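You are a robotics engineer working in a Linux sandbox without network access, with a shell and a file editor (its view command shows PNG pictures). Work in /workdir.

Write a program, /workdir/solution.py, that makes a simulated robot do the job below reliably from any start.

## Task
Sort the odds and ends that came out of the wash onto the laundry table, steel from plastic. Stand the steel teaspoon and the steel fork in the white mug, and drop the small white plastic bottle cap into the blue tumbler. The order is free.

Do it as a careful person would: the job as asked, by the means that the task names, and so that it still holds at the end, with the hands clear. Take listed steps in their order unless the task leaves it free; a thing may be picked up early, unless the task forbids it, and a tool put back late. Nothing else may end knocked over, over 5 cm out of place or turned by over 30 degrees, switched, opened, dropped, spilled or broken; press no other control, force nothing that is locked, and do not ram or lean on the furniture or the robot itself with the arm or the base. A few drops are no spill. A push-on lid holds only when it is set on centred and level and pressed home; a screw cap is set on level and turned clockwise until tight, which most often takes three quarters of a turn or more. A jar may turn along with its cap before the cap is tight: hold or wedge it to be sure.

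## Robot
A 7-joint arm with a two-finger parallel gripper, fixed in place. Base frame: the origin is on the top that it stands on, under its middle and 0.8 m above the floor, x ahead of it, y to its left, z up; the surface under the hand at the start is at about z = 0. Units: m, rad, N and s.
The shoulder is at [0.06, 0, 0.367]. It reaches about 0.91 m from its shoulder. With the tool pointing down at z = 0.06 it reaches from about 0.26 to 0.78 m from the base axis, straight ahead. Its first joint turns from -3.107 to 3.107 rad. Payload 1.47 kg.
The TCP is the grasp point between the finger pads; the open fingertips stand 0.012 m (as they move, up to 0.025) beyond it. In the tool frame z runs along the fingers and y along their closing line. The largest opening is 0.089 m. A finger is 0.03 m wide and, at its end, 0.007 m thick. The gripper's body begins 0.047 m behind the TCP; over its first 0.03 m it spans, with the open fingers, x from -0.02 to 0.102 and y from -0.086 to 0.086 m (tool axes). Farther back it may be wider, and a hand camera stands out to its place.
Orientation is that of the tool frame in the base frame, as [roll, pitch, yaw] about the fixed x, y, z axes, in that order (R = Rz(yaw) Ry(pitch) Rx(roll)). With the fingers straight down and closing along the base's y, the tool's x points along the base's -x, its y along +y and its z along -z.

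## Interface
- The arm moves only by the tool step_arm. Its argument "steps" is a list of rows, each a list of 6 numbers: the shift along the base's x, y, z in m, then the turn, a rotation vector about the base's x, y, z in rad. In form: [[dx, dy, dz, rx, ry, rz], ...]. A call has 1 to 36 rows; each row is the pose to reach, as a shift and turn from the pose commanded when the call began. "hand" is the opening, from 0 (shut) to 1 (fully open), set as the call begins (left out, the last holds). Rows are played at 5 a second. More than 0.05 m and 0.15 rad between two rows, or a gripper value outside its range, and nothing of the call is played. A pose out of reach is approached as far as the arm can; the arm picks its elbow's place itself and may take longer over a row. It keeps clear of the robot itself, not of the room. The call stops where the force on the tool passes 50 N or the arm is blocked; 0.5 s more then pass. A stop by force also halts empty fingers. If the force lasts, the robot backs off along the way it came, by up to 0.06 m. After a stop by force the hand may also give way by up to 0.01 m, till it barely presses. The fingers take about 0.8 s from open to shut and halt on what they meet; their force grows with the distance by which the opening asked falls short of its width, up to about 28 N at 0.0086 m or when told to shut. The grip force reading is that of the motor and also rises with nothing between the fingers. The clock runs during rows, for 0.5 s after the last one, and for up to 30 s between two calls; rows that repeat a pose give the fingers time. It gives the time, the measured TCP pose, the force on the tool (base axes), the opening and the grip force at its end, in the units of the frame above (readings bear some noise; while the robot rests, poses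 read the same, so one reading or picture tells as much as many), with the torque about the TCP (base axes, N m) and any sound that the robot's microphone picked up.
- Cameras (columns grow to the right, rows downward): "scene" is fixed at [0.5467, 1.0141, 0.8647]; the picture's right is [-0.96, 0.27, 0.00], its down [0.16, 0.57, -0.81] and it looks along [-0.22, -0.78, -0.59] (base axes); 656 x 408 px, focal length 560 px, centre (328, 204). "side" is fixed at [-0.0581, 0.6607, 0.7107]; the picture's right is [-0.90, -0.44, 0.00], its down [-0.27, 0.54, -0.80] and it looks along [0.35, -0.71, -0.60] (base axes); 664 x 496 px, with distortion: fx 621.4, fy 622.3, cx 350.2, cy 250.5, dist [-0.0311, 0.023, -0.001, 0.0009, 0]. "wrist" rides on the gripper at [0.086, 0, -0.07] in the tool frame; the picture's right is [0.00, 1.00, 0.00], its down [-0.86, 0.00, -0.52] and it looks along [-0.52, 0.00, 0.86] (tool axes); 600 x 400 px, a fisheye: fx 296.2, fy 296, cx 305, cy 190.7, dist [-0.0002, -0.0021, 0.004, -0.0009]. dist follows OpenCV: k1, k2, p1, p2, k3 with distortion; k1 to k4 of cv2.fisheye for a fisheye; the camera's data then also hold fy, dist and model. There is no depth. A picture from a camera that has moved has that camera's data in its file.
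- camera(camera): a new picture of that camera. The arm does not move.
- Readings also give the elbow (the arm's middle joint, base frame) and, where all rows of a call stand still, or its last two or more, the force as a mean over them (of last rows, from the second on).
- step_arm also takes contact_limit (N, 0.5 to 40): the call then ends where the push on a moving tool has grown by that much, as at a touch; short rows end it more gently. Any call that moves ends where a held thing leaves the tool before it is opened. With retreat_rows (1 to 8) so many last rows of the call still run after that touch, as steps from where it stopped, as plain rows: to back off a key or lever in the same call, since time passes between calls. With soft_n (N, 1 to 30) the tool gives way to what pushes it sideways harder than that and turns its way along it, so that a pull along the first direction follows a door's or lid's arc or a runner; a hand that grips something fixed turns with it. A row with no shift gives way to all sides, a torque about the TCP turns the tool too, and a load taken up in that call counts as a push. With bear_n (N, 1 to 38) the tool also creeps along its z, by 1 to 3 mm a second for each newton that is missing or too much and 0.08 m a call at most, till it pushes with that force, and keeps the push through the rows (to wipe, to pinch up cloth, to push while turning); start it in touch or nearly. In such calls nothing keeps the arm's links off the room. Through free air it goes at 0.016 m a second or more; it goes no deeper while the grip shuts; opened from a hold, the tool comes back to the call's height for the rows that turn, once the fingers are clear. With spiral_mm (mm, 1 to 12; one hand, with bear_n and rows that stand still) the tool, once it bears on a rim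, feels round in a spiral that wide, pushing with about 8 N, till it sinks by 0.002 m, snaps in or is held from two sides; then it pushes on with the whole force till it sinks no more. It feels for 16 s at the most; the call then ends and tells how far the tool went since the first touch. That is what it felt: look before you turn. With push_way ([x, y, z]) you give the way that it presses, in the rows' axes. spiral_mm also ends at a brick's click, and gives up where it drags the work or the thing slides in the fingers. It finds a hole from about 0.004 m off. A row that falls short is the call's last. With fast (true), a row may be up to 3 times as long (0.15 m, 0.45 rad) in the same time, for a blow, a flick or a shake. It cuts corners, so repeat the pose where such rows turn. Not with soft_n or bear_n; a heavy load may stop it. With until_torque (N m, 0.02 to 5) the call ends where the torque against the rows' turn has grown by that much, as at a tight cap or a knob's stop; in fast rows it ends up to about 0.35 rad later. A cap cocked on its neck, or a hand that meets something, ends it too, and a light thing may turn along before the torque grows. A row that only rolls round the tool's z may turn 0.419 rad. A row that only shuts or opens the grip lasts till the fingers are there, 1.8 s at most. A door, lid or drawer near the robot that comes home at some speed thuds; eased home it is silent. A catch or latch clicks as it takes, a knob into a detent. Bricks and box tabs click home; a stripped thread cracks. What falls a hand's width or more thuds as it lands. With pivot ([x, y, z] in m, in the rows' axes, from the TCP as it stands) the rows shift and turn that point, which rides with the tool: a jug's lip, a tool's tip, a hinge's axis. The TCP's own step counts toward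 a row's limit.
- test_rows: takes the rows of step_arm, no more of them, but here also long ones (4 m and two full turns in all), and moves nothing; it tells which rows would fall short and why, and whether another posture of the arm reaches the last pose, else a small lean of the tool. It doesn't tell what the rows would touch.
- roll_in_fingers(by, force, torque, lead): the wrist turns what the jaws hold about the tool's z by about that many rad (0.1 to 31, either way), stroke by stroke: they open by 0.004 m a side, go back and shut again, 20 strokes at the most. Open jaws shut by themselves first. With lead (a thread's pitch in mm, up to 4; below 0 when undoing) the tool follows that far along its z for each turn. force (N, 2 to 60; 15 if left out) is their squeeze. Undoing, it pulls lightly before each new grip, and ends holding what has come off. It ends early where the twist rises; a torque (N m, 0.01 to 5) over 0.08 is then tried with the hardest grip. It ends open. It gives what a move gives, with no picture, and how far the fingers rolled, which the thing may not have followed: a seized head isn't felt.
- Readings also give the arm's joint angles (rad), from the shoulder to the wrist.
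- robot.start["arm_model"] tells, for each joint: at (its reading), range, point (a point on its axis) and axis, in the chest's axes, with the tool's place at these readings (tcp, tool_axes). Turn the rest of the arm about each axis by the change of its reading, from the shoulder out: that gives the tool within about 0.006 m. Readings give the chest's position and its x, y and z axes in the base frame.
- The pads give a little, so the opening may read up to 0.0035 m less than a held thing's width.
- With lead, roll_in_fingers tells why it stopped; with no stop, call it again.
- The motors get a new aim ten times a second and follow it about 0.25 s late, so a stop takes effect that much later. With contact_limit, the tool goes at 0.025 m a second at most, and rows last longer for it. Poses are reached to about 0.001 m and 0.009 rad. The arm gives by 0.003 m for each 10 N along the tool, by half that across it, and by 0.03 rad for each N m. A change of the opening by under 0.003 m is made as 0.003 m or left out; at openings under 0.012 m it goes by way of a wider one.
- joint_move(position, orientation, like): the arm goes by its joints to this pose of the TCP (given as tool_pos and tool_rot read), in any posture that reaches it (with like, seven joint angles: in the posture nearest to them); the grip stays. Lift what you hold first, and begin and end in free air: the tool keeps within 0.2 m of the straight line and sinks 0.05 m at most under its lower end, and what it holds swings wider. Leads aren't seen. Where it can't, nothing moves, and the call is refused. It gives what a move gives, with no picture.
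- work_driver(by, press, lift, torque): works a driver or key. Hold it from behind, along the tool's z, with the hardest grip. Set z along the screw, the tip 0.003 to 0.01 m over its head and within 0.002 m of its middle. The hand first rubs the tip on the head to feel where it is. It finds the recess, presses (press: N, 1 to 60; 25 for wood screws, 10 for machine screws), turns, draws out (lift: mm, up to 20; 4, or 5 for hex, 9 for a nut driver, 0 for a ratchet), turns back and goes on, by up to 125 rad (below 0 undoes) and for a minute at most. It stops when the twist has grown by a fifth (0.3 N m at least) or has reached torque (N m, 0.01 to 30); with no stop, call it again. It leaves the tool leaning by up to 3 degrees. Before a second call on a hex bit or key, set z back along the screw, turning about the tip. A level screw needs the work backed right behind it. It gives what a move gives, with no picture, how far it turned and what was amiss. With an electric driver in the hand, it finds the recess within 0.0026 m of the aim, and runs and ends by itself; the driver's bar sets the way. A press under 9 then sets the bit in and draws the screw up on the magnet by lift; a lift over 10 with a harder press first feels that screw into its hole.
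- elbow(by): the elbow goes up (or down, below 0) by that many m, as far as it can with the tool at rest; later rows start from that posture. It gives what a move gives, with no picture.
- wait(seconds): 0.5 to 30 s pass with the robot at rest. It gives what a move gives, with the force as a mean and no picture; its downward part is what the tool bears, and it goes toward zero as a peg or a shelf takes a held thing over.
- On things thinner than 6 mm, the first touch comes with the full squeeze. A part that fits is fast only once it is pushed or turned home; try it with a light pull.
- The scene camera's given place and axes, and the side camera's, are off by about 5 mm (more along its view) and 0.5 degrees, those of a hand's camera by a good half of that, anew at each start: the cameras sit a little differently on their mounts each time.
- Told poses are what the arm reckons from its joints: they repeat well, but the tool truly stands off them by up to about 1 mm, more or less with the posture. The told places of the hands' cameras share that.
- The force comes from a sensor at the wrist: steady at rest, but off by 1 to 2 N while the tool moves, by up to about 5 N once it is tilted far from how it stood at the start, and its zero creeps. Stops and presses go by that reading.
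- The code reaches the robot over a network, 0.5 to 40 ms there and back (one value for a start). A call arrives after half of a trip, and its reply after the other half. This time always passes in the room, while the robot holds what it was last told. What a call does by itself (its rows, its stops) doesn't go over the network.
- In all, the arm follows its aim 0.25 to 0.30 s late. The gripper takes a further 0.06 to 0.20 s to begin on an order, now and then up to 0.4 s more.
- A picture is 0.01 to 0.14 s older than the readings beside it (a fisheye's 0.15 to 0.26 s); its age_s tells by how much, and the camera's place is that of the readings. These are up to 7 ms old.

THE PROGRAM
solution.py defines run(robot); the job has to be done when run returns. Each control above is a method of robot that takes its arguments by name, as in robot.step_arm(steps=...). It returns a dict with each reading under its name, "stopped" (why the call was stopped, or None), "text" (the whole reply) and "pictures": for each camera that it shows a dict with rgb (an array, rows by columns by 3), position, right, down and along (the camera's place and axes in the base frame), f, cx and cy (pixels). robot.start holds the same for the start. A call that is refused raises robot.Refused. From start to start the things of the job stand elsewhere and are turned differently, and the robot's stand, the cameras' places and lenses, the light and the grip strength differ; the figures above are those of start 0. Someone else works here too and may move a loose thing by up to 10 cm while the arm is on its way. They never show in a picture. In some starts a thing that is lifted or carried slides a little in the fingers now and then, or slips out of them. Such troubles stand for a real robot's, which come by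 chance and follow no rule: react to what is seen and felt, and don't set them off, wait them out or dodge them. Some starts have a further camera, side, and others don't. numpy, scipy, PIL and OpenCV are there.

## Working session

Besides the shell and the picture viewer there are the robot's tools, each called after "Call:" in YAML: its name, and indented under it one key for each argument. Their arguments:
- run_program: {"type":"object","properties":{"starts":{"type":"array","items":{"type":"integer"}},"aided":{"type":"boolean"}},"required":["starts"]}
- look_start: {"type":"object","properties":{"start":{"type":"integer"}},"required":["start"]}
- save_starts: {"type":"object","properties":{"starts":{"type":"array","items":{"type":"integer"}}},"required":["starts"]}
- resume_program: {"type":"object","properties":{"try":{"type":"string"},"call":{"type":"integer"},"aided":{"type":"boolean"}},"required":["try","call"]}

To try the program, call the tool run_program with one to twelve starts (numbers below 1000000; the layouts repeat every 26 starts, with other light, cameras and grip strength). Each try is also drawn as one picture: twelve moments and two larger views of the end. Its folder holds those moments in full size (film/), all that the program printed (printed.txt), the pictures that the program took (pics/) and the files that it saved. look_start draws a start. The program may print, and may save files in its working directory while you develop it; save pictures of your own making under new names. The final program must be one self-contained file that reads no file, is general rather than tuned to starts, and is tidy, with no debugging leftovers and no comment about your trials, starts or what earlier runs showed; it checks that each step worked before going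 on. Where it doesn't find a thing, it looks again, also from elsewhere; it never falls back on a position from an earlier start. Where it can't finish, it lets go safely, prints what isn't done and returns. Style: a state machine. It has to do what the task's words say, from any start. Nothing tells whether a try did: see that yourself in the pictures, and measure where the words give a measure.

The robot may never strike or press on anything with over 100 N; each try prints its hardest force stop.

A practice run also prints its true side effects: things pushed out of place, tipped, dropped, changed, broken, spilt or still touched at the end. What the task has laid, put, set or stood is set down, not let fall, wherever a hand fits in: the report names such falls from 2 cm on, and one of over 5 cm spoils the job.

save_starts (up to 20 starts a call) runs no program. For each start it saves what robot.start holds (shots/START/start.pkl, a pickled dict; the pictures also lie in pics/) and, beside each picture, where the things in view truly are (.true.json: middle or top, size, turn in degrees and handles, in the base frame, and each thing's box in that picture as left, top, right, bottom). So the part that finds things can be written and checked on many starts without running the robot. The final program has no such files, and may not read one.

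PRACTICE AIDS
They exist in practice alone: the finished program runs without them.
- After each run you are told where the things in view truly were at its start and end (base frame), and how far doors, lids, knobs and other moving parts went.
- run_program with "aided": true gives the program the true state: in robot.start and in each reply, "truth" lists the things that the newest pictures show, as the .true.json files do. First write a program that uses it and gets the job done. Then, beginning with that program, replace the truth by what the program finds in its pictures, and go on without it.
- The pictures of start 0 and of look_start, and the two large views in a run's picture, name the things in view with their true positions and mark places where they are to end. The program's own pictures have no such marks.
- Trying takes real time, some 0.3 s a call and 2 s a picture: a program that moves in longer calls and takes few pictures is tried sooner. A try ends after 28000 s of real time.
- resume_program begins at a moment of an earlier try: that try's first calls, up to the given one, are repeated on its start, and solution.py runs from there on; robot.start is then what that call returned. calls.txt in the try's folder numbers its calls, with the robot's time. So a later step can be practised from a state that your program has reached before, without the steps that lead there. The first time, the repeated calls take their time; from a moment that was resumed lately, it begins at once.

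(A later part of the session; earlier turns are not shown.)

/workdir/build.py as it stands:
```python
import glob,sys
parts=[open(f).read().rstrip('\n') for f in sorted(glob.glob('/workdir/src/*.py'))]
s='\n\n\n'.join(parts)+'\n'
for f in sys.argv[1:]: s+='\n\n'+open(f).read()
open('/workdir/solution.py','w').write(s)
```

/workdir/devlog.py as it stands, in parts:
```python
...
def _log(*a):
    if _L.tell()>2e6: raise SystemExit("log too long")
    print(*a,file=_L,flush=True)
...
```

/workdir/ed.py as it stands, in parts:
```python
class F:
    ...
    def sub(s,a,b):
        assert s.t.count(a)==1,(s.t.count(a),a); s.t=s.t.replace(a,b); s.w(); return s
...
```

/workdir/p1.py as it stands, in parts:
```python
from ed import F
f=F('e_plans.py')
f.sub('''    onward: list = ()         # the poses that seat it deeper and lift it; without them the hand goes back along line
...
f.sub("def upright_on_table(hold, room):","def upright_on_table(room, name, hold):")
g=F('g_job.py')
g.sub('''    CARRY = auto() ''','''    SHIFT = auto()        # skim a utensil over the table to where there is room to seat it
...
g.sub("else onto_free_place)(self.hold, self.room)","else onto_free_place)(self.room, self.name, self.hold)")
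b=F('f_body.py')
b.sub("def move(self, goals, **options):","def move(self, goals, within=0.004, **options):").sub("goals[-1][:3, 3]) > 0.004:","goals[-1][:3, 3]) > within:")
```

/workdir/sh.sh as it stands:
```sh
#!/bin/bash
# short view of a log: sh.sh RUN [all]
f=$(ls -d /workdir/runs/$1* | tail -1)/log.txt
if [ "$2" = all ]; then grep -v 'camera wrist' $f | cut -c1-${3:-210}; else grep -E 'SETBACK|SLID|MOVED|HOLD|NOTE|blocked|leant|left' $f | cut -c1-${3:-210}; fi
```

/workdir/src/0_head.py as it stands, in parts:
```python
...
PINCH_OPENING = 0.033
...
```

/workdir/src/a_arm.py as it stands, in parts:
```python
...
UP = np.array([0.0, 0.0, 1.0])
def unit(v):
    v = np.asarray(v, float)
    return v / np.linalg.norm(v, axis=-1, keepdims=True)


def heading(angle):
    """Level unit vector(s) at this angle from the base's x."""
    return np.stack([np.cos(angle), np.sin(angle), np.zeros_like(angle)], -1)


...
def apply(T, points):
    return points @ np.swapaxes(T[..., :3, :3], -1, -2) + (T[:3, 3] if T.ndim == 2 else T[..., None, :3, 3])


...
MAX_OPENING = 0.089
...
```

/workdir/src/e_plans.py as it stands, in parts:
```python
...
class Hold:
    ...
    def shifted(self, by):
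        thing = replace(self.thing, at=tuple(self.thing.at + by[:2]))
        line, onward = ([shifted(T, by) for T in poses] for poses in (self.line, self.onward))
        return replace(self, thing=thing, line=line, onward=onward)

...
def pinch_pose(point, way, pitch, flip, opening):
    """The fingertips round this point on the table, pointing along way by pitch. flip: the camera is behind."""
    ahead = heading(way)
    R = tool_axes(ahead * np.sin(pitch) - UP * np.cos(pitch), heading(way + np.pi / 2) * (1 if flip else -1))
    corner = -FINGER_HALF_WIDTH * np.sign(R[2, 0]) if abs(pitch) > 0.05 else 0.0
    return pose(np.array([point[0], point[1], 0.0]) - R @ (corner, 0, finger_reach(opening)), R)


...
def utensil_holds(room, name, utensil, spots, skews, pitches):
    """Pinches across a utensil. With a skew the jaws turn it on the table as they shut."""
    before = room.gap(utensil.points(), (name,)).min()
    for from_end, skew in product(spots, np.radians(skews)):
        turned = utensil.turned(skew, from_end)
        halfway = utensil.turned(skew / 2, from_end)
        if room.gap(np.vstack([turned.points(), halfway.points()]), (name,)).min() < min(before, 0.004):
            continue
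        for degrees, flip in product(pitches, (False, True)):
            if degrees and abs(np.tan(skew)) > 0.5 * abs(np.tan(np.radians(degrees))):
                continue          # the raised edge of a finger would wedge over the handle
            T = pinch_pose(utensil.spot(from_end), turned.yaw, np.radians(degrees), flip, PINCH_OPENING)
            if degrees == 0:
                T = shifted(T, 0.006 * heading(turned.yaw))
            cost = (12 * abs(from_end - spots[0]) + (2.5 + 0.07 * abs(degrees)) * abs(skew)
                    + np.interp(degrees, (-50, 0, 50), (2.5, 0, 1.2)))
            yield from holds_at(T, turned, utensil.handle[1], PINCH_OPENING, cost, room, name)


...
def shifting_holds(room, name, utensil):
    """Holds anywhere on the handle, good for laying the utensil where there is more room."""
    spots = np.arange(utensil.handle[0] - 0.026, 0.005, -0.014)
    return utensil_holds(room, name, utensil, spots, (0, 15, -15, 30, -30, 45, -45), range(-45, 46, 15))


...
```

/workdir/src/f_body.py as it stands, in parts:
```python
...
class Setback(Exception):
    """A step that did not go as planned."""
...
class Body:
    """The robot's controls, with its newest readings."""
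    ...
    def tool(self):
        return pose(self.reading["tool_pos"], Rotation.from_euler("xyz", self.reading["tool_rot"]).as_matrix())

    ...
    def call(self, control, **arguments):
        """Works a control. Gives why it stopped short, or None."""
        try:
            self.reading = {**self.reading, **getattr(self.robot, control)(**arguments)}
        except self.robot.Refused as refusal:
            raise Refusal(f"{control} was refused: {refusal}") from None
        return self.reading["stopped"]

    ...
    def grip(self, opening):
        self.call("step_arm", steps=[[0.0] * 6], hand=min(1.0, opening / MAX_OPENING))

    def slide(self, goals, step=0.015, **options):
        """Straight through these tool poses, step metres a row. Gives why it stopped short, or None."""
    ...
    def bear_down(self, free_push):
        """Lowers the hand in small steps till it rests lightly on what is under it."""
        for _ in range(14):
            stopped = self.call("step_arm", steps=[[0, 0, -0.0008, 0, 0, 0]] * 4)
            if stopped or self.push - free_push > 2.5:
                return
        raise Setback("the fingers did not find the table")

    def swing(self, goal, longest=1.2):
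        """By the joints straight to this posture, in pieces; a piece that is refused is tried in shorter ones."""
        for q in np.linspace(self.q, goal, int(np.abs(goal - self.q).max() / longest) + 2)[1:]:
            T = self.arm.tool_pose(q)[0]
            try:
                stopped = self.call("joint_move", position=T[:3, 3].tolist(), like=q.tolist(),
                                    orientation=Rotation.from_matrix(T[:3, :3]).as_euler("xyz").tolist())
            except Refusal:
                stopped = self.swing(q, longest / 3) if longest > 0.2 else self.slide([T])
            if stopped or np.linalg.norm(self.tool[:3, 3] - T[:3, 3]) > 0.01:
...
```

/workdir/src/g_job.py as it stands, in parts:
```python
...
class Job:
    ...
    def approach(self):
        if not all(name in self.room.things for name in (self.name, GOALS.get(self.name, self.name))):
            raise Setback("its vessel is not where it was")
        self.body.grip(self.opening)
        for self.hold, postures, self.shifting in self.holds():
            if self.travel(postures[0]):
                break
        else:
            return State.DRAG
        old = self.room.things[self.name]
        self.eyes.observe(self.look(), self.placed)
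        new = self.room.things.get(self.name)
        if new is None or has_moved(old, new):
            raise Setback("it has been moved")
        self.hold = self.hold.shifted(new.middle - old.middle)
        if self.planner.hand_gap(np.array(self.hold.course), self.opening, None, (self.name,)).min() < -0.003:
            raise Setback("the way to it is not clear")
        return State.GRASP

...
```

```bash
cd /workdir && python - <<'EOF'
from ed import F
f=F('f_body.py')
f.sub('''        raise Setback("the fingers did not find the table")
''','''        raise Setback("the fingers did not find the table")

    def ease_off(self):
        """Raises the hand in small steps till the fingertips are just clear of what they rested on."""
        clear = self.tool[2, 3] + 0.0007
        for _ in range(14):
            self.call("step_arm", steps=[[0, 0, 0.0004, 0, 0, 0]] * 3)
            if self.tool[2, 3] >= clear:
                return
        raise Setback("the fingers did not come off the table")
''')
g=F('g_job.py')
g.sub('''                raise Setback("it has been moved")
        self.body.grip(self.squeeze)
''','''                raise Setback("it has been moved")
            if line[-1][2, 2] > -0.99:
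                self.body.ease_off()          # a finger's corner digs in if it slides over the table under load
        self.body.grip(self.squeeze)
''')
EOF
cat ed.py; grep -n "ease_off" src/*.py
cat > probe7.py <<'EOF'
def run(robot):
    b=Body(robot); T0=b.tool; rng=np.random.default_rng(1); side=unit(T0[:3,1]*(1,1,0))
    def close(w,lim):
        s=b.call('step_arm',steps=[[0,0,0.00002*(i+1),0,0,0] for i in range(6)],hand=w/MAX_OPENING,contact_limit=lim)
        return f"{b.width*1000:.1f}/{b.push:.1f}/z{b.tool[2,3]*1000:.1f}{'' if not s else '*' if 'as much' in s else '!'+s[:70]}"
    def close(w,lim):
        s=b.call('step_arm',steps=[[0,0,-0.00002*(i+1),0,0,0] for i in range(6)],hand=w/MAX_OPENING,contact_limit=lim)
        return f"{b.width*1000:.1f}/{b.push:.1f}/z{b.tool[2,3]*1000:.1f}{'' if not s else '*' if 'as much' in s else '!'+s[:70]}"
    def pinch(tag):
        p,z=b.push,b.tool[2,3]; b.ease_off()
        a=f'{p:.1f}/z{z*1000:.1f} -> {b.push:.1f}/z{b.tool[2,3]*1000:.1f} | '+close(0.0,8); b.grip(0.0)
        _log('NOTE',tag,a,f'| {b.width*1000:.1f}/{b.push:.1f}')
    pinch('first')
    by=np.array([0.116,-0.017,0]); T=b.tool
    b.slide([shifted(T,0.011*UP)]); b.slide([shifted(T,0.011*UP+by)]); b.slide([shifted(T,by-0.003*UP)],step=0.002,contact_limit=2.5)
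    _log('NOTE open',close(PINCH_OPENING,8))
    point=apply(b.tool,np.array([-0.015*np.sign(b.tool[2,0]),0,0.025])); yaw=np.radians(49)
    flip=side@heading(yaw+np.pi/2)>0
    for deg in (-15,-15,-15,-30,-30,-30,15,15,15,30,30,30,45,45,45):
        T=pinch_pose(point+side*rng.uniform(-0.002,0.002),yaw,np.radians(deg),flip,PINCH_OPENING)
        b.slide([shifted(b.tool,0.012*UP)]); b.slide([shifted(T,0.015*UP)]); free=b.push
        b.slide([shifted(T,0.001*UP)],step=0.0015,contact_limit=2.5); b.bear_down(free)
        pinch(f'{deg} free {free:.1f}')
        b.slide([shifted(b.tool,0.011*UP)]); w=b.width
        b.slide([shifted(b.tool,-0.014*UP)],step=0.002,contact_limit=2.5)
        _log(f'NOTE     lifted {w*1000:.1f} down {b.push:.1f} open',close(PINCH_OPENING,8))
    b.slide([shifted(b.tool,0.05*UP)])
EOF
python build.py devlog.py probe7.py
```

```text
class F:
    def __init__(s,p): s.p='/workdir/src/'+p; s.t=open(s.p).read()
    def sub(s,a,b):
        assert s.t.count(a)==1,(s.t.count(a),a); s.t=s.t.replace(a,b); s.w(); return s
    def cut(s,a,b,new):
        assert s.t.count(a)==1,(s.t.count(a),a)
        i=s.t.index(a); j=s.t.index(b,i+1) if b else len(s.t); s.t=s.t[:i]+new+s.t[j:]; s.w(); return s
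    def w(s): open(s.p,'w').write(s.t)
src/f_body.py:80:    def ease_off(self):
src/g_job.py:379:                self.body.ease_off()          # a finger's corner digs in if it slides over the table under load
```

Call:
resume_program:
  try: "048_start2032"
  call: 179
  aided: true

```text
start 2032: the program ran to its end; ended at 611 s after 239 calls; force stops 0; side effects: none; picture: runs/051_start2032/film.png
truly, at the start (base frame, m): teaspoon middle [0.251, -0.016, 0.002], turned 49.0 degrees; mug top [0.631, 0.093, 0.004], turned 46.0 degrees; fork middle [0.518, -0.023, 0.002], turned -128.0 degrees; bottle cap middle [0.293, -0.125, 0.008], turned -178.0 degrees; plastic tumbler middle [0.237, 0.129, 0.053], turned 101.0 degrees; laundry window casement middle [0.447, -0.329, 0.692], turned to 0.0 degrees (shut 0.0, open 70.0); clothes peg middle [0.26, -0.324, 0.009], turned -132.0 degrees; peg jaw middle [0.253, -0.318, 0.009], turned to -0.0 degrees (shut 0.0, open 18.0); peg jaw middle [0.237, -0.302, 0.009], turned to -0.0 degrees (shut 0.0, open 18.0); clothes peg middle [0.231, -0.296, 0.009], turned 42.0 degrees; peg jaw middle [0.215, -0.28, 0.009], turned to -0.0 degrees (shut 0.0, open 18.0); clothes peg middle [0.208, -0.274, 0.009], turned 49.0 degrees; clothes peg middle [0.194, -0.259, 0.009], turned -131.0 degrees; peg jaw middle [0.2, -0.382, 0.009], turned to -0.0 degrees (shut 0.0, open 18.0); clothes peg middle [0.194, -0.377, 0.009], turned 49.0 degrees; peg jaw middle [0.187, -0.253, 0.009], turned to -0.0 degrees (shut 0.0, open 18.0)
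truly, at the end (base frame, m): teaspoon middle [0.369, -0.034, 0.002], turned 50.0 degrees; mug top [0.631, 0.093, 0.004], turned 47.0 degrees; fork middle [0.657, 0.092, 0.077], turned 178.0 degrees; plastic tumbler middle [0.237, 0.129, 0.053], turned 101.0 degrees; peg jaw middle [0.171, -0.236, 0.009], turned to -0.0 degrees (shut 0.0, open 18.0); clothes peg middle [0.165, -0.23, 0.009], turned 48.0 degrees; peg jaw middle [0.187, -0.253, 0.009], turned to -0.0 degrees (shut 0.0, open 18.0); clothes peg middle [0.194, -0.259, 0.009], turned -131.0 degrees; clothes peg middle [0.143, -0.208, 0.009], turned 48.0 degrees; clothes peg middle [0.208, -0.274, 0.009], turned 49.0 degrees; clothes peg middle [0.128, -0.193, 0.009], turned -132.0 degrees; peg jaw middle [0.215, -0.28, 0.009], turned to -0.0 degrees (shut 0.0, open 18.0); clothes peg middle [0.231, -0.296, 0.009], turned 42.0 degrees; peg jaw middle [0.237, -0.302, 0.009], turned to -0.0 degrees (shut 0.0, open 18.0); enamel mug middle [0.641, 0.104, 0.043], turned 47.0 degrees; peg jaw middle [0.253, -0.318, 0.009], turned to -0.0 degrees (shut 0.0, open 18.0)
truly, parts that move: laundry window casement turns from 0 (shut) to 70 (open) degrees: 0 at the start, 0 to 0 on the way, 0 at the end; peg jaw turns from 0 (shut) to 18 (open) degrees: -0 at the start, -0 to -0 on the way, -0 at the end; peg jaw turns from 0 (shut) to 18 (open) degrees: -0 at the start, -0 to -0 on the way, -0 at the end; peg jaw turns from 0 (shut) to 18 (open) degrees: -0 at the start, -0 to -0 on the way, -0 at the end; peg jaw turns from 0 (shut) to 18 (open) degrees: -0 at the start, -0 to -0 on the way, -0 at the end; peg jaw turns from 0 (shut) to 18 (open) degrees: -0 at the start, -0 to -0 on the way, -0 at the end; peg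 jaw turns from 0 (shut) to 18 (open) degrees: -0 at the start, -0 to -0 on the way, -0 at the end; peg jaw turns from 0 (shut) to 18 (open) degrees: -0 at the start, -0 to -0 on the way, -0 at the end
```

```bash
cd /workdir; ./sh.sh 051; cat runs/051*/printed.txt | tail -5
```

```text
NOTE first 4.0/z27.8 -> 0.4/z28.9 | 10.1/0.1/z28.8 | 10.1/0.1
   MOVED teaspoon [0.251, -0.017, 0.003] -> [0.251, -0.017, 0.013] 49.0 0
   MOVED teaspoon [0.251, -0.017, 0.013] -> [0.367, -0.033, 0.014] 49.0 0
   MOVED teaspoon [0.367, -0.033, 0.014] -> [0.368, -0.034, 0.002] 49.0 0
NOTE open 32.4/0.2/z28.7
NOTE -15 free 0.0 3.3/z27.8 -> 0.0/z28.9 | 10.1/0.2/z28.9 | 10.1/-0.1
   MOVED teaspoon [0.368, -0.034, 0.003] -> [0.367, -0.034, 0.013] 49.0 0
   MOVED teaspoon [0.367, -0.034, 0.013] -> [0.368, -0.033, 0.003] 49.0 0
NOTE     lifted 10.1 down 0.6 open 32.4/-0.1/z28.9
NOTE -15 free -0.1 3.8/z27.6 -> 0.2/z28.8 | 10.1/0.2/z28.7 | 10.1/0.1
   MOVED teaspoon [0.368, -0.033, 0.003] -> [0.367, -0.033, 0.013] 48.0 0
   MOVED teaspoon [0.367, -0.033, 0.013] -> [0.368, -0.033, 0.002] 48.0 0
NOTE     lifted 10.1 down 0.2 open 32.4/-0.1/z28.6
NOTE -15 free 0.2 3.6/z27.8 -> 0.2/z28.7 | 10.1/0.1/z28.6 | 10.1/0.3
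   MOVED teaspoon [0.37, -0.035, 0.003] -> [0.369, -0.035, 0.013] 51.0 0
   MOVED teaspoon [0.369, -0.035, 0.013] -> [0.37, -0.034, 0.003] 51.0 0
NOTE     lifted 10.1 down 0.2 open 33.1/0.1/z28.5
NOTE -30 free 0.3 3.7/z28.9 -> 0.2/z30.0 | 10.1/0.4/z30.0 | 10.1/0.5
   MOVED teaspoon [0.368, -0.032, 0.003] -> [0.366, -0.033, 0.014] 48.0 0
   MOVED teaspoon [0.366, -0.033, 0.014] -> [0.368, -0.032, 0.002] 48.0 0
NOTE     lifted 10.1 down 1.1 open 32.4/0.5/z29.8
NOTE -30 free -0.1 4.0/z29.2 -> 0.6/z30.1 | 10.1/0.3/z30.0 | 10.1/0.5
   MOVED teaspoon [0.37, -0.033, 0.003] -> [0.369, -0.033, 0.013] 50.0 0
   MOVED teaspoon [0.369, -0.033, 0.013] -> [0.37, -0.033, 0.002] 50.0 0
NOTE     lifted 10.1 down 1.0 open 32.4/0.3/z29.9
NOTE -30 free 0.2 3.8/z28.9 -> 0.4/z29.8 | 10.1/0.6/z29.8 | 10.1/0.4
   MOVED teaspoon [0.369, -0.033, 0.003] -> [0.369, -0.034, 0.014] 49.0 0
   MOVED teaspoon [0.369, -0.034, 0.014] -> [0.369, -0.033, 0.002] 49.0 0
NOTE     lifted 10.1 down 0.8 open 32.4/0.2/z30.0
NOTE 15 free -0.6 2.1/z27.7 -> -0.6/z29.0 | 10.1/-0.5/z29.0 | 10.1/-0.6
   MOVED teaspoon [0.368, -0.032, 0.003] -> [0.368, -0.032, 0.013] 47.0 0
   MOVED teaspoon [0.368, -0.032, 0.013] -> [0.368, -0.032, 0.003] 47.0 0
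NOTE     lifted 10.1 down -0.4 open 32.4/-0.4/z28.7
NOTE 15 free -0.8 2.7/z28.0 -> -0.5/z28.8 | 10.1/-0.3/z28.8 | 10.1/-0.5
   MOVED teaspoon [0.37, -0.033, 0.003] -> [0.369, -0.033, 0.013] 49.0 0
   MOVED teaspoon [0.369, -0.033, 0.013] -> [0.37, -0.033, 0.003] 49.0 0
NOTE     lifted 10.1 down -0.1 open 33.1/-0.3/z28.7
NOTE 15 free -0.7 2.7/z27.7 -> -0.4/z29.0 | 10.1/-0.5/z28.9 | 10.1/-0.6
   MOVED teaspoon [0.369, -0.033, 0.003] -> [0.369, -0.032, 0.013] 48.0 0
   MOVED teaspoon [0.369, -0.032, 0.013] -> [0.369, -0.033, 0.003] 48.0 0
NOTE     lifted 10.1 down -0.4 open 32.4/-0.6/z28.5
NOTE 30 free -1.0 3.0/z29.0 -> -1.0/z30.0 | 10.1/-0.9/z30.0 | 10.1/-0.8
   MOVED teaspoon [0.37, -0.034, 0.003] -> [0.37, -0.034, 0.013] 50.0 0
   MOVED teaspoon [0.37, -0.034, 0.013] -> [0.37, -0.034, 0.003] 50.0 0
NOTE     lifted 10.1 down -0.7 open 32.4/-1.1/z29.6
NOTE 30 free -0.8 2.7/z28.9 -> -1.0/z30.3 | 9.5/-0.4/z30.4 | 9.5/0.0
   MOVED teaspoon [0.368, -0.032, 0.003] -> [0.368, -0.032, 0.013] 47.0 0
   MOVED teaspoon [0.368, -0.032, 0.013] -> [0.368, -0.032, 0.003] 47.0 0
NOTE     lifted 9.5 down -1.0 open 33.1/-1.0/z30.3
NOTE 30 free -0.9 2.6/z28.7 -> -0.7/z29.8 | 10.1/-0.9/z29.7 | 10.1/-0.7
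   MOVED teaspoon [0.368, -0.033, 0.003] -> [0.368, -0.033, 0.013] 49.0 0
   MOVED teaspoon [0.368, -0.033, 0.013] -> [0.368, -0.033, 0.003] 49.0 0
NOTE     lifted 10.1 down -0.1 open 32.4/-0.9/z29.9
NOTE 45 free -1.7 1.6/z28.1 -> -1.3/z29.0 | 10.1/-1.3/z29.0 | 10.1/-1.4
   MOVED teaspoon [0.369, -0.034, 0.003] -> [0.369, -0.033, 0.013] 50.0 0
   MOVED teaspoon [0.369, -0.033, 0.013] -> [0.369, -0.033, 0.003] 50.0 0
NOTE     lifted 10.1 down -1.1 open 32.8/-1.4/z29.0
NOTE 45 free -1.3 1.7/z28.2 -> -1.2/z29.2 | 10.1/-1.1/z29.2 | 10.1/-1.4
   MOVED teaspoon [0.368, -0.032, 0.003] -> [0.368, -0.032, 0.013] 49.0 0
   MOVED teaspoon [0.368, -0.032, 0.013] -> [0.368, -0.032, 0.003] 49.0 0
NOTE     lifted 10.1 down -0.8 open 32.8/-1.3/z29.0
NOTE 45 free -1.2 1.7/z28.0 -> -1.7/z29.1 | 10.1/-1.5/z29.0 | 10.1/-1.7
NOTE     lifted 7.2 down -1.6 open 32.8/-1.4/z39.7
```

```bash
cd /workdir && cat t16.py && python - <<'EOF'
from ed import F
f=F('f_body.py')
f.sub('''        for _ in range(14):
            self.call("step_arm", steps=[[0, 0, 0.0004, 0, 0, 0]] * 3)''','''        for _ in range(20):
            self.call("step_arm", steps=[[0, 0, 0.0003, 0, 0, 0]] * 3)''')
e=F('e_plans.py')
e.sub("(0, 15, -15, 30, -30, 45, -45), range(-45, 46, 15))","(0, 15, -15), range(-45, 46, 15))")
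e.sub('''            cost = (12 * abs(from_end - spots[0]) + (2.5 + 0.07 * abs(degrees)) * abs(skew)
                    + np.interp(degrees, (-50, 0, 50), (2.5, 0, 1.2)))''','''            cost = (12 * abs(from_end - spots[0]) + (2.5 + 0.07 * abs(degrees)) * abs(skew)
                    + np.interp(degrees, (-50, -10, 0, 10, 50), (2.8, 0.9, 0, 0.6, 1.6)))''')
e.sub('''            if degrees == 0:
                T = shifted''','''            if degrees == skew == 0:
                T = shifted''')
EOF
export OMP_NUM_THREADS=1; time python t16.py f 2>&1 | cut -c1-220
```

```text
from lib import *
import time,sys
from multiprocessing import Pool
def setup(l):
    st,_=load(l); arm=Arm(st); b=rballs(arm,st['joint angles'],0.089)
    V={n:View(p,b) for n,p in st['pictures'].items()}; room=Room(*find_wall(V.values())[:2])
    for v in V.values(): v.balance(room)
    room.tray=np.array([(-0.35,room.wall-0.252,-1),(0.012,room.wall,0.039)]); room.things=layout(l)
    if 'mug' not in room.things: room.things['mug']=find_round(V['side'],room,SHAPES['mug'])
    room.things['tumbler']=replace(room.things['tumbler'],lying=None); room.things.pop('cap',0)
    room.add_wood(lambda P:(P@room.axes[0])<0.43)
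    job=Job.__new__(Job); job.room=room; job.planner=Planner(arm,room); job.holding=False; job.tries=Counter(); job.shifts=Counter(); job.misses=[]
    job.body=type('B',(),dict(q=np.array([room.angle+0.9,0,0,2.3,0,0.8,0])))
    return job
def hd(h):
    T=h.line[-1]; a=heading(h.thing.yaw); return f'{np.degrees(np.arcsin(T[:3,2]@a)):.0f}{"B" if T[:3,0]@a>0 else "A"}'+('s' if len(h.onward) else '')
def one(a):
    l,order=a; job=setup(l); room=job.room; out=f'{l:2d} {order[0][0]}:'; t0=time.time()
    for name in order:
        job.name=name
        for k in range(6):
            job.tries[name]+=1
            o=next(job.holds(),None)
            if o is None: out+=f' {name[0]} NONE'; break
            h,p,sh=o; th=room.things.pop(name)
            if sh and len(h.onward):
                new=h.set_down_at(h.onward[-4]); room.things[name]=new; job.shifts[name]+=1
                out+=f' skim({hd(h)[:-1]} {np.linalg.norm(new.middle-th.middle)*100:.0f}cm {np.degrees((new.yaw-th.yaw+np.pi)%(2*np.pi)-np.pi):.0f})'; continue
            if sh:
                o=next(job.options(onto_free_place(room,name,h),job.opening,h.balls,(),p[0]),None)
                if o is None: out+=' NOPLACE'; break
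                room.things[name]=h.set_down_at(o[0][-1]); out+=' shift'; continue
            L,p2,c=next(job.options(into_mug(h,room),job.opening,h.balls,('in mug',),p[-1]))
            top,bot=apply(L[-1],h.spine); d=unit(top-bot); ah=unit(d*(1,1,0)); mug=room.things['mug']
            S=np.linspace(0,1,17); P=np.array([apply(shifted(L[-1],(L[1]-L[-1])[:3,3]*s),h.shank) for s in S])
            cl=[o.gap(P).min(-1) for o in room.in_mug]
            cl=[f'{g[4:,0].min()*1000:.0f} touch at {(S*79)[g[:,0]<0.002].max(initial=0):.0f}/{(S*79)[g[:,1]<0.002].max(initial=0):.0f}' for g in cl]
            ent=(apply(L[1],h.spine)[1][:2]-mug.at)@ah[:2]
            out+=f' | {name[0]} {hd(h):4s} way {np.degrees(np.arctan2(d[1],d[0])-room.angle+np.pi)%360-180:4.0f} lean {np.degrees(np.arccos(d[2])):.0f} c={c:.1f} dq={np.linalg.norm(p2[0]-p[-1]):.1f}'
            off=bot[:2]-mug.at; side=off-(off@ah[:2])*ah[:2]; foot=np.r_[mug.at+side-ah[:2]*0.024,MUG_FLOOR]
            room.standing[name]=Standing(foot,foot+SHAPES[name].length*(UP*np.cos(0.62)+ah*np.sin(0.62))).shifted(-mug.grip_spot)
            break
    return out+f' [{time.time()-t0:.0f}s]'
if __name__=='__main__':
    order={'f':('fork','teaspoon'),'t':('teaspoon','fork')}[sys.argv[1]]
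    with Pool(2) as p:
        for r in p.imap(one,[(l,order) for l in (list(map(int,sys.argv[2:])) or range(26))]): print(r,flush=True)
 0 f: skim(0B 16cm -60) | f 0As  way   45 lean 28 c=0.7 dq=1.8 skim(-30B 14cm 30) | t 0As  way   45 lean 20 c=2.3 dq=2.2 [18s]
 1 f: skim(30A 10cm 30) | f 0As  way  -44 lean 10 c=1.2 dq=2.7 skim(0B 7cm -30) | t 0Bs  way  -14 lean 10 c=2.2 dq=2.3 [15s]
 2 f: | f 0Bs  way  -45 lean 28 c=1.1 dq=2.5 skim(0B 3cm 60) | t 0Bs  way  -75 lean 10 c=2.6 dq=4.4 [9s]
 3 f: | f 0A   way   30 lean 20 c=1.2 dq=2.7 skim(0B 2cm -120) | t 0As  way  -30 lean 10 c=2.4 dq=3.0 [16s]
 4 f: skim(30B 13cm 0) | f 0As  way   45 lean 10 c=1.1 dq=2.2 skim(-30B 12cm 0) | t 0As  way   45 lean 20 c=2.3 dq=2.3 [16s]
 5 f: | f 0As  way   45 lean 20 c=1.2 dq=2.2 skim(15B 18cm 0) | t 0As  way   60 lean 20 c=2.5 dq=2.5 [11s]
 6 f: | f 0As  way    0 lean 20 c=1.1 dq=2.7 skim(0A 22cm 30) | t 0Bs  way  -60 lean 10 c=2.3 dq=2.7 [12s]
 7 f: skim(-15B 14cm -90) | f 0As  way   45 lean 20 c=0.8 dq=2.1 shift | t 0As  way   15 lean 10 c=2.5 dq=3.2 [15s]
 8 f: skim(0B 6cm -30) | f 0Bs  way  -15 lean 28 c=1.0 dq=2.4 skim(0A 3cm -30) | t 0As  way  -46 lean 10 c=2.3 dq=2.7 [16s]
 9 f: | f 0Bs  way   60 lean 20 c=0.9 dq=1.8 skim(30A 8cm -30) | t 0As  way   60 lean 20 c=2.4 dq=2.3 [11s]
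10 f: | f 0Bs  way    0 lean 20 c=0.9 dq=2.0 skim(-15B 12cm -30) | t 0As  way  -30 lean 10 c=2.3 dq=3.2 [11s]
11 f: skim(15B 7cm -30) | f 0As  way  -45 lean 28 c=0.9 dq=2.7 skim(-30B 14cm -30) | t 0As  way  -75 lean 10 c=2.5 dq=3.7 [14s]
12 f: | f 0Bs  way  -61 lean 28 c=1.0 dq=2.7 shift | t 0Bs  way  -61 lean 20 c=2.8 dq=4.2 [11s]
13 f: | f 0As  way   45 lean 28 c=0.8 dq=2.0 skim(0A 4cm -90) | t 0Bs  way   15 lean 10 c=2.3 dq=2.2 [12s]
14 f: skim(30B 26cm 0) | f 0Bs  way  120 lean 28 c=0.9 dq=2.4 | t 0As  way   90 lean 10 c=2.4 dq=2.9 [10s]
15 f: | f 0As  way   45 lean 28 c=0.8 dq=2.2 skim(-45A 15cm 0) | t 0Bs  way  -15 lean 10 c=2.3 dq=2.3 [10s]
16 f: skim(0B 6cm 30) | f 0As  way  -30 lean 28 c=1.0 dq=2.8 skim(30A 8cm 30) | t 0As  way  -60 lean 10 c=2.3 dq=2.9 [16s]
17 f: | f 0As  way   45 lean 10 c=1.1 dq=2.1 skim(0B 10cm -30) | t 0As  way   45 lean 20 c=2.2 dq=2.1 [12s]
18 f: skim(-30B 13cm 60) | f 0As  way  -15 lean 10 c=1.2 dq=2.2 | t 0As  way  -15 lean 20 c=2.4 dq=2.3 [11s]
19 f: | f 0As  way   46 lean 20 c=0.8 dq=2.2 skim(0A 11cm 30) | t 0As  way   46 lean 20 c=2.2 dq=2.1 [12s]
20 f: | f 0As  way  -60 lean 20 c=0.9 dq=2.5 skim(-15B 11cm 30) | t 0Bs  way  -30 lean 10 c=2.3 dq=2.9 [11s]
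21 f: skim(0B 14cm -90) | f 0As  way   60 lean 20 c=0.8 dq=2.1 skim(0B 14cm 0) | t 0Bs  way  -15 lean 10 c=2.7 dq=3.1 [16s]
22 f: skim(0A 2cm -30) | f 0As  way   45 lean 28 c=0.7 dq=1.9 skim(0A 12cm -60) | t 0As  way   75 lean 10 c=2.5 dq=3.1 [16s]
23 f: skim(0A 13cm 30) | f 0As  way   29 lean 10 c=1.1 dq=2.1 skim(-15B 17cm -30) | t 0As  way   59 lean 10 c=2.2 dq=2.3 [17s]
24 f: skim(30A 11cm 30) | f 0As  way  -45 lean 28 c=0.9 dq=2.4 skim(-15A 23cm 90) | t 0As  way  -75 lean 10 c=2.3 dq=2.7 [14s]
25 f: skim(-15A 10cm -60) | f 0As  way  -46 lean 28 c=0.9 dq=2.8 skim(30A 18cm 0) | t 0As  way  -76 lean 10 c=2.2 dq=2.9 [18s]
real	3m9.704s
user	5m58.277s
sys	0m4.358s
```

```bash
cd /workdir && cp -r src old/src_051 && cat src/b_room.py src/dd_eyes.py
```

```text
# ---------------------------------------------------------------- the room, and ways through it

def box_gap(P, low, high):
    """Signed distance of points from an axis-parallel box."""
    d = np.maximum(np.asarray(low) - P, P - np.asarray(high))
    return np.linalg.norm(np.maximum(d, 0), axis=-1) + np.minimum(d.max(-1), 0)


def post_gap(P, xy, radius, top, bore=None):
    """Signed distance of points from an upright cylinder on the table, or with a bore from a tube."""
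    r = np.hypot(P[..., 0] - xy[0], P[..., 1] - xy[1])
    out, over = r - radius if bore is None else np.maximum(r - radius, bore - r), P[..., 2] - top
    return np.hypot(np.maximum(out, 0), np.maximum(over, 0)) + np.minimum(np.maximum(out, over), 0)


def rod_gap(P, a, b, radius):
    along = np.clip((P - a) @ (b - a) / ((b - a) @ (b - a)), 0, 1)
    return np.linalg.norm(P - a - along[..., None] * (b - a), axis=-1) - radius


def stand_gap(P):
    """Distance from the robot's own stand: plate, foot, column, and the pole with its head."""
    return np.minimum.reduce([
        box_gap(P, *PLATE), post_gap(P, (0, 0), 0.1, 0.1), post_gap(P, (0.06, 0), 0.064, 0.115),
        post_gap(P, (0.06, 0), 0.052, 0.42), post_gap(P, (-0.1, 0.17), 0.035, 0.9),
        np.linalg.norm(P - (-0.09, 0.17, 0.845), axis=-1) - 0.085])


class Room:
    """What is known of the table and of the things on it. Table axes: u along the wall, v toward it."""

    def __init__(self, wall_angle, wall_distance):
        self.set_wall(wall_angle, wall_distance)
        self.tray = None
        self.things = {}
        self.standing = {}        # the utensils in the mug, from its middle
        self.wood = np.zeros((2 * GRID_REACH,) * 2, bool)     # where bare table has been seen, over the base's x and y

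    def set_wall(self, angle, distance):
        self.angle, self.wall = angle, distance
        self.axes = np.array([heading(angle + np.pi / 2), heading(angle), UP])

    @property
    def in_mug(self):
        mug = self.things.get("mug")
        return [utensil.shifted(mug.grip_spot) for utensil in self.standing.values()] if mug else []

    def to_base(self, u, v, z=0.0):
        return np.stack(np.broadcast_arrays(u, v, z), -1) @ self.axes

    def on_table(self, P, margin=0.0):
        """Whether points lie over the open table top, by this margin."""
        Q = P @ self.axes.T
        ok = ((Q[..., 1] < self.wall - margin) & (Q[..., 1] > self.wall - TABLE_DEPTH + margin)
              & (Q[..., 0] > TABLE_SPAN[0]) & (Q[..., 0] < TABLE_SPAN[1])
              & (np.hypot(P[..., 0], P[..., 1]) > FOOT_RADIUS + margin))
        if self.tray is not None:
            ok &= box_gap(Q * (1, 1, 0), *self.tray) > margin
        return ok

    def wood_gap(self, P):
        """How far points lie, seen from above, inside the open wooden part of the table."""
        cells = (P[..., :2] / GRID_CELL + GRID_REACH).round().astype(int).clip(0, 2 * GRID_REACH - 1)
        return self.wood_depth[cells[..., 0], cells[..., 1]]

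    def add_wood(self, shows_wood):
        """Widens the known wooden part by the table points for which shows_wood holds."""
        P = np.stack(np.mgrid[-GRID_REACH:GRID_REACH, -GRID_REACH:GRID_REACH, :1], -1)[:, :, 0] * GRID_CELL
        self.wood |= shows_wood(P)
        for thing in self.things.values():
            self.wood |= thing.gap(P) < 0.01
        wood = cv2.morphologyEx(self.wood.astype(np.uint8), cv2.MORPH_CLOSE, np.ones((5, 5))) > 0
        wood &= self.on_table(P) & (box_gap(P + PLATE[0][2] * UP, *PLATE) > 0)
        self.wood_depth = (distance_transform_edt(wood) - distance_transform_edt(~wood)) * GRID_CELL

    def landing_gap(self, P, skip=()):
        """How far points lie, seen from above, from places where a falling thing would do harm or be lost."""
        vessels = [self.things[name] for name in VESSELS if name in self.things and name not in skip]
        return np.minimum.reduce([self.wood_gap(P)] + [vessel.gap(P * (1, 1, 0)) for vessel in vessels])

    def furniture_gap(self, P):
        Q = P @ self.axes.T
        gaps = [self.wall - Q[..., 1], box_gap(Q, (-2, self.wall - 0.025, 0.325), (2, 2, 0.36)),
                box_gap(Q, (TABLE_SPAN[1], -0.3, -1), (2, 2, 0.2))]
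        return np.minimum.reduce(gaps if self.tray is None else gaps + [box_gap(Q, *self.tray)])

    def things_gap(self, P, skip=()):
        """Distance from the loose things. One that is to be entered is named in skip with "in " before it."""
        gap = np.full(P.shape[:-1], 1.0)
        for name, thing in self.things.items():
            if name not in skip:
                gap = np.minimum(gap, thing.gap(P, hollow="in " + name in skip))
        for utensil in self.in_mug:
            gap = np.minimum(gap, utensil.handle_gap(P) - (0 if "in mug" in skip else 0.015))
        return gap

    def gap(self, P, skip=()):
        return np.minimum.reduce([self.furniture_gap(P), stand_gap(P), self.things_gap(P, skip)])


class Planner:
    """Finds postures and joint paths that keep clear of the room and of the robot itself."""

    def __init__(self, arm, room):
        self.arm, self.room, self.random = arm, room, np.random.default_rng(0)
        self.whim = 0.0           # how much chance has a say, so that a new try differs from a failed one

    def hand_gap(self, T, opening, load=None, skip=(), berth=0.0):
        """Room to spare round the hand at the tool poses T. load: the balls of what it holds, given this berth."""
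        balls = hand_balls(opening)
        P, radius, body = apply(T, balls[:, :3]), balls[:, 3], balls[:, 3] > 0.01
        gap = np.minimum.reduce([
            self.room.furniture_gap(P) - np.where(body, 0.010, 0.004), stand_gap(P) - STAND_MARGIN,
            self.room.things_gap(P, skip) - np.where(body, 0.008, 0.003), P[..., 2] - np.where(body, 0.006, -0.03)])
        gap = (gap - radius).min(-1)
        if load is not None:
            gap = np.minimum(gap, (self.room.gap(apply(T, load[:, :3]), skip) - load[:, 3] - berth).min(-1))
        return gap

    def link_gap(self, F, opening):
        """Room to spare round the arm's links, and between them and the hand."""
        P, radius, link = self.arm.link_balls(F), LINK_BALLS[:, 4], LINK_BALLS[:, 0]
        room = np.minimum.reduce([self.room.furniture_gap(P), self.room.things_gap(P), P[..., 2]])
        room -= np.where(link >= 5, 0.015, 0.035)
        room[:, link >= 2] = np.minimum(room[:, link >= 2], stand_gap(P[:, link >= 2]) - STAND_MARGIN)
        hand = hand_balls(opening)
        hand = hand[hand[:, 3] > 0.0075]
        far = np.concatenate([P[:, link >= 4], apply(F[:, 6] @ self.arm.tool, hand[:, :3])], 1)
        far_radius = np.r_[radius[link >= 4], hand[:, 3]]
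        near = link <= 2
        between = np.linalg.norm(far[:, :, None] - P[:, None, near], axis=-1) - far_radius[:, None] - radius[near]
        wrist = (link == 3) | (link == 4)
        folded = (np.linalg.norm(far[:, -len(hand):, None] - P[:, None, wrist], axis=-1)
                  - hand[:, 3, None] - radius[wrist])
        return np.minimum.reduce([(room - radius).min(1), between.min((1, 2)) - 0.005, folded.min((1, 2)) - 0.005])

    def travel_gaps(self, q, opening, load, landing):
        """Each kind of room to spare that a posture on the way must have: (postures, kinds)."""
        F = self.arm.frames(q)
        T = F[:, 6] @ self.arm.tool
        gaps = [self.link_gap(F, opening), self.hand_gap(T, opening, load, berth=0.012),
                lowest(T, opening, load) - TRAVEL_HEIGHT,
                (self.arm.link_balls(F)[..., 2] - LINK_BALLS[:, 4]).min(1) - TRAVEL_HEIGHT]
        if load is not None:
            middle = apply(T, load[:, :3]).mean(1)
            gaps += [0.32 - middle[:, 2], middle @ self.room.axes[1] - self.room.wall + TABLE_DEPTH - 0.05]
            if landing:
                gaps += [0.3 * (0.23 - middle[:, 2]), 0.3 * (landing(middle) - 0.06)]
        return np.stack(gaps, 1)

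    def seeds(self, goals):
        """A random posture with the elbow up, turned toward each goal."""
        n, wrist = len(goals), goals[:, :3, 3] - 0.25 * goals[:, :3, 2] - self.arm.shoulder
        spread = self.random.uniform(-1, 1, (n, 7))
        q = np.array([0, 0.2, 0, 2.3, 0, 0.7, 0]) + spread * (0.7, 0.6, 0.9, 0.5, 2.8, 1.0, 0)
        q[:, 4] *= self.random.choice([0.3, 1.0], n)
        q[:, 0] += np.arctan2(wrist[:, 1], wrist[:, 0]) - 0.7 * q[:, 2]
        R = np.swapaxes(self.arm.tool_pose(q)[:, :3, :3], 1, 2) @ goals[:, :3, :3]
        q[:, 6] = np.arctan2(R[:, 1, 0] - R[:, 0, 1], R[:, 0, 0] + R[:, 1, 1])
        return q

    def options(self, lines, costs, near, opening, load=None, skip=(), batch=60):
        """Ways to run one of these lines, each a row of tool poses from free air to the work; cheap ones first.

        Yields the index of the line, the postures along it and its cost."""
        if not len(lines):
            return
        lines = np.asarray(lines)
        spare = self.hand_gap(lines, opening, load, skip).min(1)
        costs = 60 * np.maximum(0, 0.012 - spare) + costs + self.whim * self.random.random(len(lines))
        clear = [i for i in np.argsort(costs) if spare[i] > 0]
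        for first in range(0, min(len(clear), 8 * batch), batch):
            tries = np.clip(16 * batch // len(clear), 16, 160)
            index = np.repeat(clear[first:first + batch], tries)
            seeds = self.seeds(lines[index, -1])
            seeds[::tries] = near
            path, ok, spare = self.follow(lines[index], seeds, opening)
            index, path, spare = index[ok], path[ok], spare[ok]
            slack = np.minimum(path - self.arm.low, self.arm.high - path).min((1, 2), initial=1)
            cost = (costs[index] + 25 * np.maximum(0, 0.03 - spare) + 2 * np.maximum(0, 0.25 - slack)
                    + (0.12 if load is None else 0.25) * np.linalg.norm(path[:, 0] - near, axis=1)
                    + 0.4 * np.abs(path[:, 0] - path[:, -1]).max(1) + np.abs(path[:, -1, [2, 4]]) @ (0.15, 0.08))
            order = np.argsort(cost)
            for i in order[np.sort(np.unique(index[order], return_index=True)[1])]:
                yield index[i], path[i], cost[i]

    def follow(self, lines, seeds, opening):
        """The postures along each line, solved from its end backward; which lines work; their links' spare room."""
        path = np.repeat(seeds[:, None], lines.shape[1] + 1, 1)
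        ok, spare = np.ones(len(lines), bool), np.ones(len(lines))
        for step in reversed(range(lines.shape[1])):
            if ok.any():
                last = step == lines.shape[1] - 1
                q, fits = self.arm.solve(lines[ok, step], path[ok, step + 1], 40 if last else 8)
                path[ok, step] = q
                spare[ok] = np.minimum(spare[ok], self.link_gap(self.arm.frames(q), opening))
                ok[ok] = fits & (spare[ok] > 0) & (last | (np.abs(q - path[ok, step + 1]).max(1) < 0.45))
        return path[:, :-1], ok, spare

    def route(self, a, b, opening, load=None, landing=None, rounds=60):
        """Postures that lead from a to b, over the loose things, or None. Two trees grow toward each other.

        With landing, a measure like Room.landing_gap, the load keeps low and over the open table."""
        ends = np.array([a, b])
        tight = self.travel_gaps(ends, opening, load, landing)
        widening = np.r_[0.1, np.full(tight.shape[1] - 1, 0.03)]

        def advance(start, goal):
            """The share of each straight joint path that is free."""
            count = (np.abs(goal - start).max(1) / 0.04).astype(int) + 1
            which = np.repeat(np.arange(len(count)), count)
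            share = np.concatenate([np.arange(1, n + 1) / n for n in count])
            q = start[which] + share[:, None] * (goal - start)[which]
            # An end that lies in a tight place may be left, with more room step by step.
            need = (tight + widening * np.linalg.norm(q[:, None] - ends, axis=-1, keepdims=True)).min(1)
            blocked = (self.travel_gaps(q, opening, load, landing) < np.minimum(0, need) - 0.002).any(1)
            free = np.ones(len(count))
            np.minimum.at(free, which[blocked], share[blocked] - 1 / count[which[blocked]])
            return free

        def nearest(tree, q):
            return np.linalg.norm((q[:, None] - [branch[-1] for branch in tree]) * JOINT_WEIGHT, axis=-1).argmin(1)

        def shorten(path):
            """The cheapest chain of free straight pieces through points of the path."""
            q = np.vstack([np.linspace(p, n, 3, endpoint=False) for p, n in zip(path, path[1:])] + [path[-1]])
            i, j = np.triu_indices(len(q), 1)
            length = np.zeros((len(q), len(q)))
            length[i, j] = ((np.linalg.norm((q[i] - q[j]) * JOINT_WEIGHT, axis=1) + 0.3)
                            * ((j == i + 1) | (advance(q[i], q[j]) == 1)))
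            before, chain = dijkstra(length, indices=0, return_predecessors=True)[1], [len(q) - 1]
            while before[chain[0]] > 0:
                chain.insert(0, before[chain[0]])
            return q[chain]

        if advance(ends[:1], ends[1:])[0] == 1:
            return ends[1:]
        trees = [[[a]], [[b]]]
        for attempt in range(rounds):
            own, other = trees[attempt % 2], trees[1 - attempt % 2]
            aim = a + self.random.uniform(0, 1, (16, 1)) * (b - a)
            aim += self.random.normal(0, 0.3 + 0.02 * attempt, (16, 7))
            roots = [own[i] for i in nearest(own, aim)]
            start = np.array([root[-1] for root in roots])
            aim = np.clip(start + unit(aim - start) * 0.8, self.arm.low, self.arm.high)
            new = [root + [p + 0.8 * share * (n - p)]
                   for root, p, n, share in zip(roots, start, aim, advance(start, aim)) if share > 0.15]
            if not new:
                continue
            own += new
            tips = np.array([branch[-1] for branch in new])
            partners = [other[i] for i in nearest(other, tips)]
            shares = advance(tips, np.array([branch[-1] for branch in partners]))
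            paths = [np.array(mine + theirs[::-1]) for mine, theirs, share in zip(new, partners, shares) if share == 1]
            if paths:
                path = min(paths, key=lambda p: np.linalg.norm(np.diff(p, axis=0) * JOINT_WEIGHT, axis=1).sum())
                return shorten(path[::-1] if attempt % 2 else path)
        return None
# ---------------------------------------------------------------- keeping track

@dataclass(frozen=True, eq=False)
class Sighting:
    """A line of sight of the hand's camera, in its own axes, to a point of known height."""
    position: np.ndarray
    axes: np.ndarray
    ray: np.ndarray
    height: float
    error: float


def meeting_point(sightings, offset):
    """Where the sightings agree if the camera sits off its mount by offset, and how far each misses that."""
    position, axes, ray, height, error = (np.array(x) for x in zip(*(vars(s).values() for s in sightings)))
    origin = position + offset[:3] @ axes
    way = np.einsum("ni,nij->nj", ray + np.cross(offset[3:], ray), axes)
    P = (origin + way * ((height - origin[:, 2]) / way[:, 2])[:, None])[:, :2]
    middle = np.average(P, 0, error ** -2)
    return middle, (P - middle) / error[:, None]


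class Eyes:
    """Keeps what is known of the room up to date, and learns on the way how the hand's camera sits on its mount."""

    def __init__(self, room):
        self.room = room
        self.views = []           # the newest ones from the hand
        self.tracks = {}          # the sightings of one thing at one place, under the first of them
        self.offset = np.zeros(6)
        self.phantoms = {name: [] for name in SHAPES}      # what one view showed and a closer look did not

    def prepare(self, view):
        if view.fisheye:
            view.remount(self.offset)
        return view.balance(self.room)

    def observe(self, view, ignore=()):
        """Takes in a view. Gives the names of the things that it shows."""
        things, seen, others = self.room.things, set(), self.room.in_mug
        for name in (name for name in SHAPES if name not in ignore):
            old, new = things.get(name), None
            if view.fisheye or not (old and old.sightings):
                new = (self.find_again(view, name, others) if old
                       else find(view, self.room, name, others + self.phantoms[name]))
            if new:
                seen.add(name)
                things[name] = merged(old, self.sighted(view, new) if view.fisheye else new)
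            if name in things:
                others.append(new or old)
        if view.fisheye:
            self.views = self.views[-11:] + [view]
            self.calibrate()
        self.room.add_wood(lambda P: sample(view.maps["wood"] * view.open, view.project(P)) > 0.9)
        return seen

    def find_again(self, view, name, others):
        """Looks for a thing where it was, then elsewhere. Forgets it if its place is plainly empty."""
        old = self.room.things[name]
        new = find(view, self.room, name, others, old.at, 0.015 + 2 * old.error)
        if not new and view.error_at(old.middle) < 0.006 and view.share_seen(old, others) > 0.85:
            new = find(view, self.room, name, others)
            if not new and (fit_utensil(view, self.room, old, others).score < 0.55 if isinstance(old, Utensil)
                            else self.lacks_colour(view, old)):
                del self.room.things[name]
        elif new and old.sightings and view.share_seen(new, () if old.is_vessel else others) < 0.8:
            return None
        return new

    @staticmethod
    def lacks_colour(view, thing):
        share, seen = view.share_of(thing.colour, (thing.points() + thing.middle) / 2)
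        return seen > 0.8 and share < 0.3

    def still_there(self, view, name):
        """False if the view shows that this vessel has been moved; its place is then brought up to date."""
        old, others = self.room.things[name], self.room.in_mug
        new = find(view, self.room, name, others)
        if new and view.share_seen(new) > 0.4 and np.linalg.norm(new.middle - old.middle) > 0.012 + 2 * new.error:
            round_it = old.at + 0.003 * np.array(list(product((-1, 0, 1), repeat=2)))
            if new.score > outline_score(view, old, round_it, None, old.rim / 12, view.without(others)).max() + 0.25:
                self.room.things[name] = new
                return False
        elif not new and self.lacks_colour(view, old):
            del self.room.things[name]
            return False
        return True

    @staticmethod
    def sighted(view, thing):
        error = thing.error * (0.5 if thing.is_vessel else 0.25)
        ray = (thing.landmark - view.position) @ view.axes.T
        return replace(thing, sightings=(Sighting(*view.told, ray, thing.landmark[2], error),))

    def calibrate(self):
        """Finds the offset at which all sightings agree best, and sets the room right by it."""
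        room, tracked = self.room, {name: thing for name, thing in self.room.things.items() if thing.sightings}
        self.tracks.update({thing.sightings[0]: thing.sightings for thing in tracked.values()})

        def misses(offset):
            return np.concatenate([offset / MOUNT_SPREAD] + [meeting_point(track, offset)[1].ravel()
                                                             for track in self.tracks.values()])

        self.offset = least_squares(misses, self.offset, x_scale=MOUNT_SPREAD, loss="soft_l1").x
        for view in self.views:
            view.remount(self.offset)
        for name, thing in tracked.items():
            room.things[name] = replace(thing, at=tuple(meeting_point(thing.sightings[-6:], self.offset)[0]))
        angle, distance, votes = find_wall(self.views, (room.angle, room.wall))
        if votes > 60:
            room.set_wall(angle, distance)
        if room.tray is not None:
            room.tray = fit_tray(self.views, room)
```

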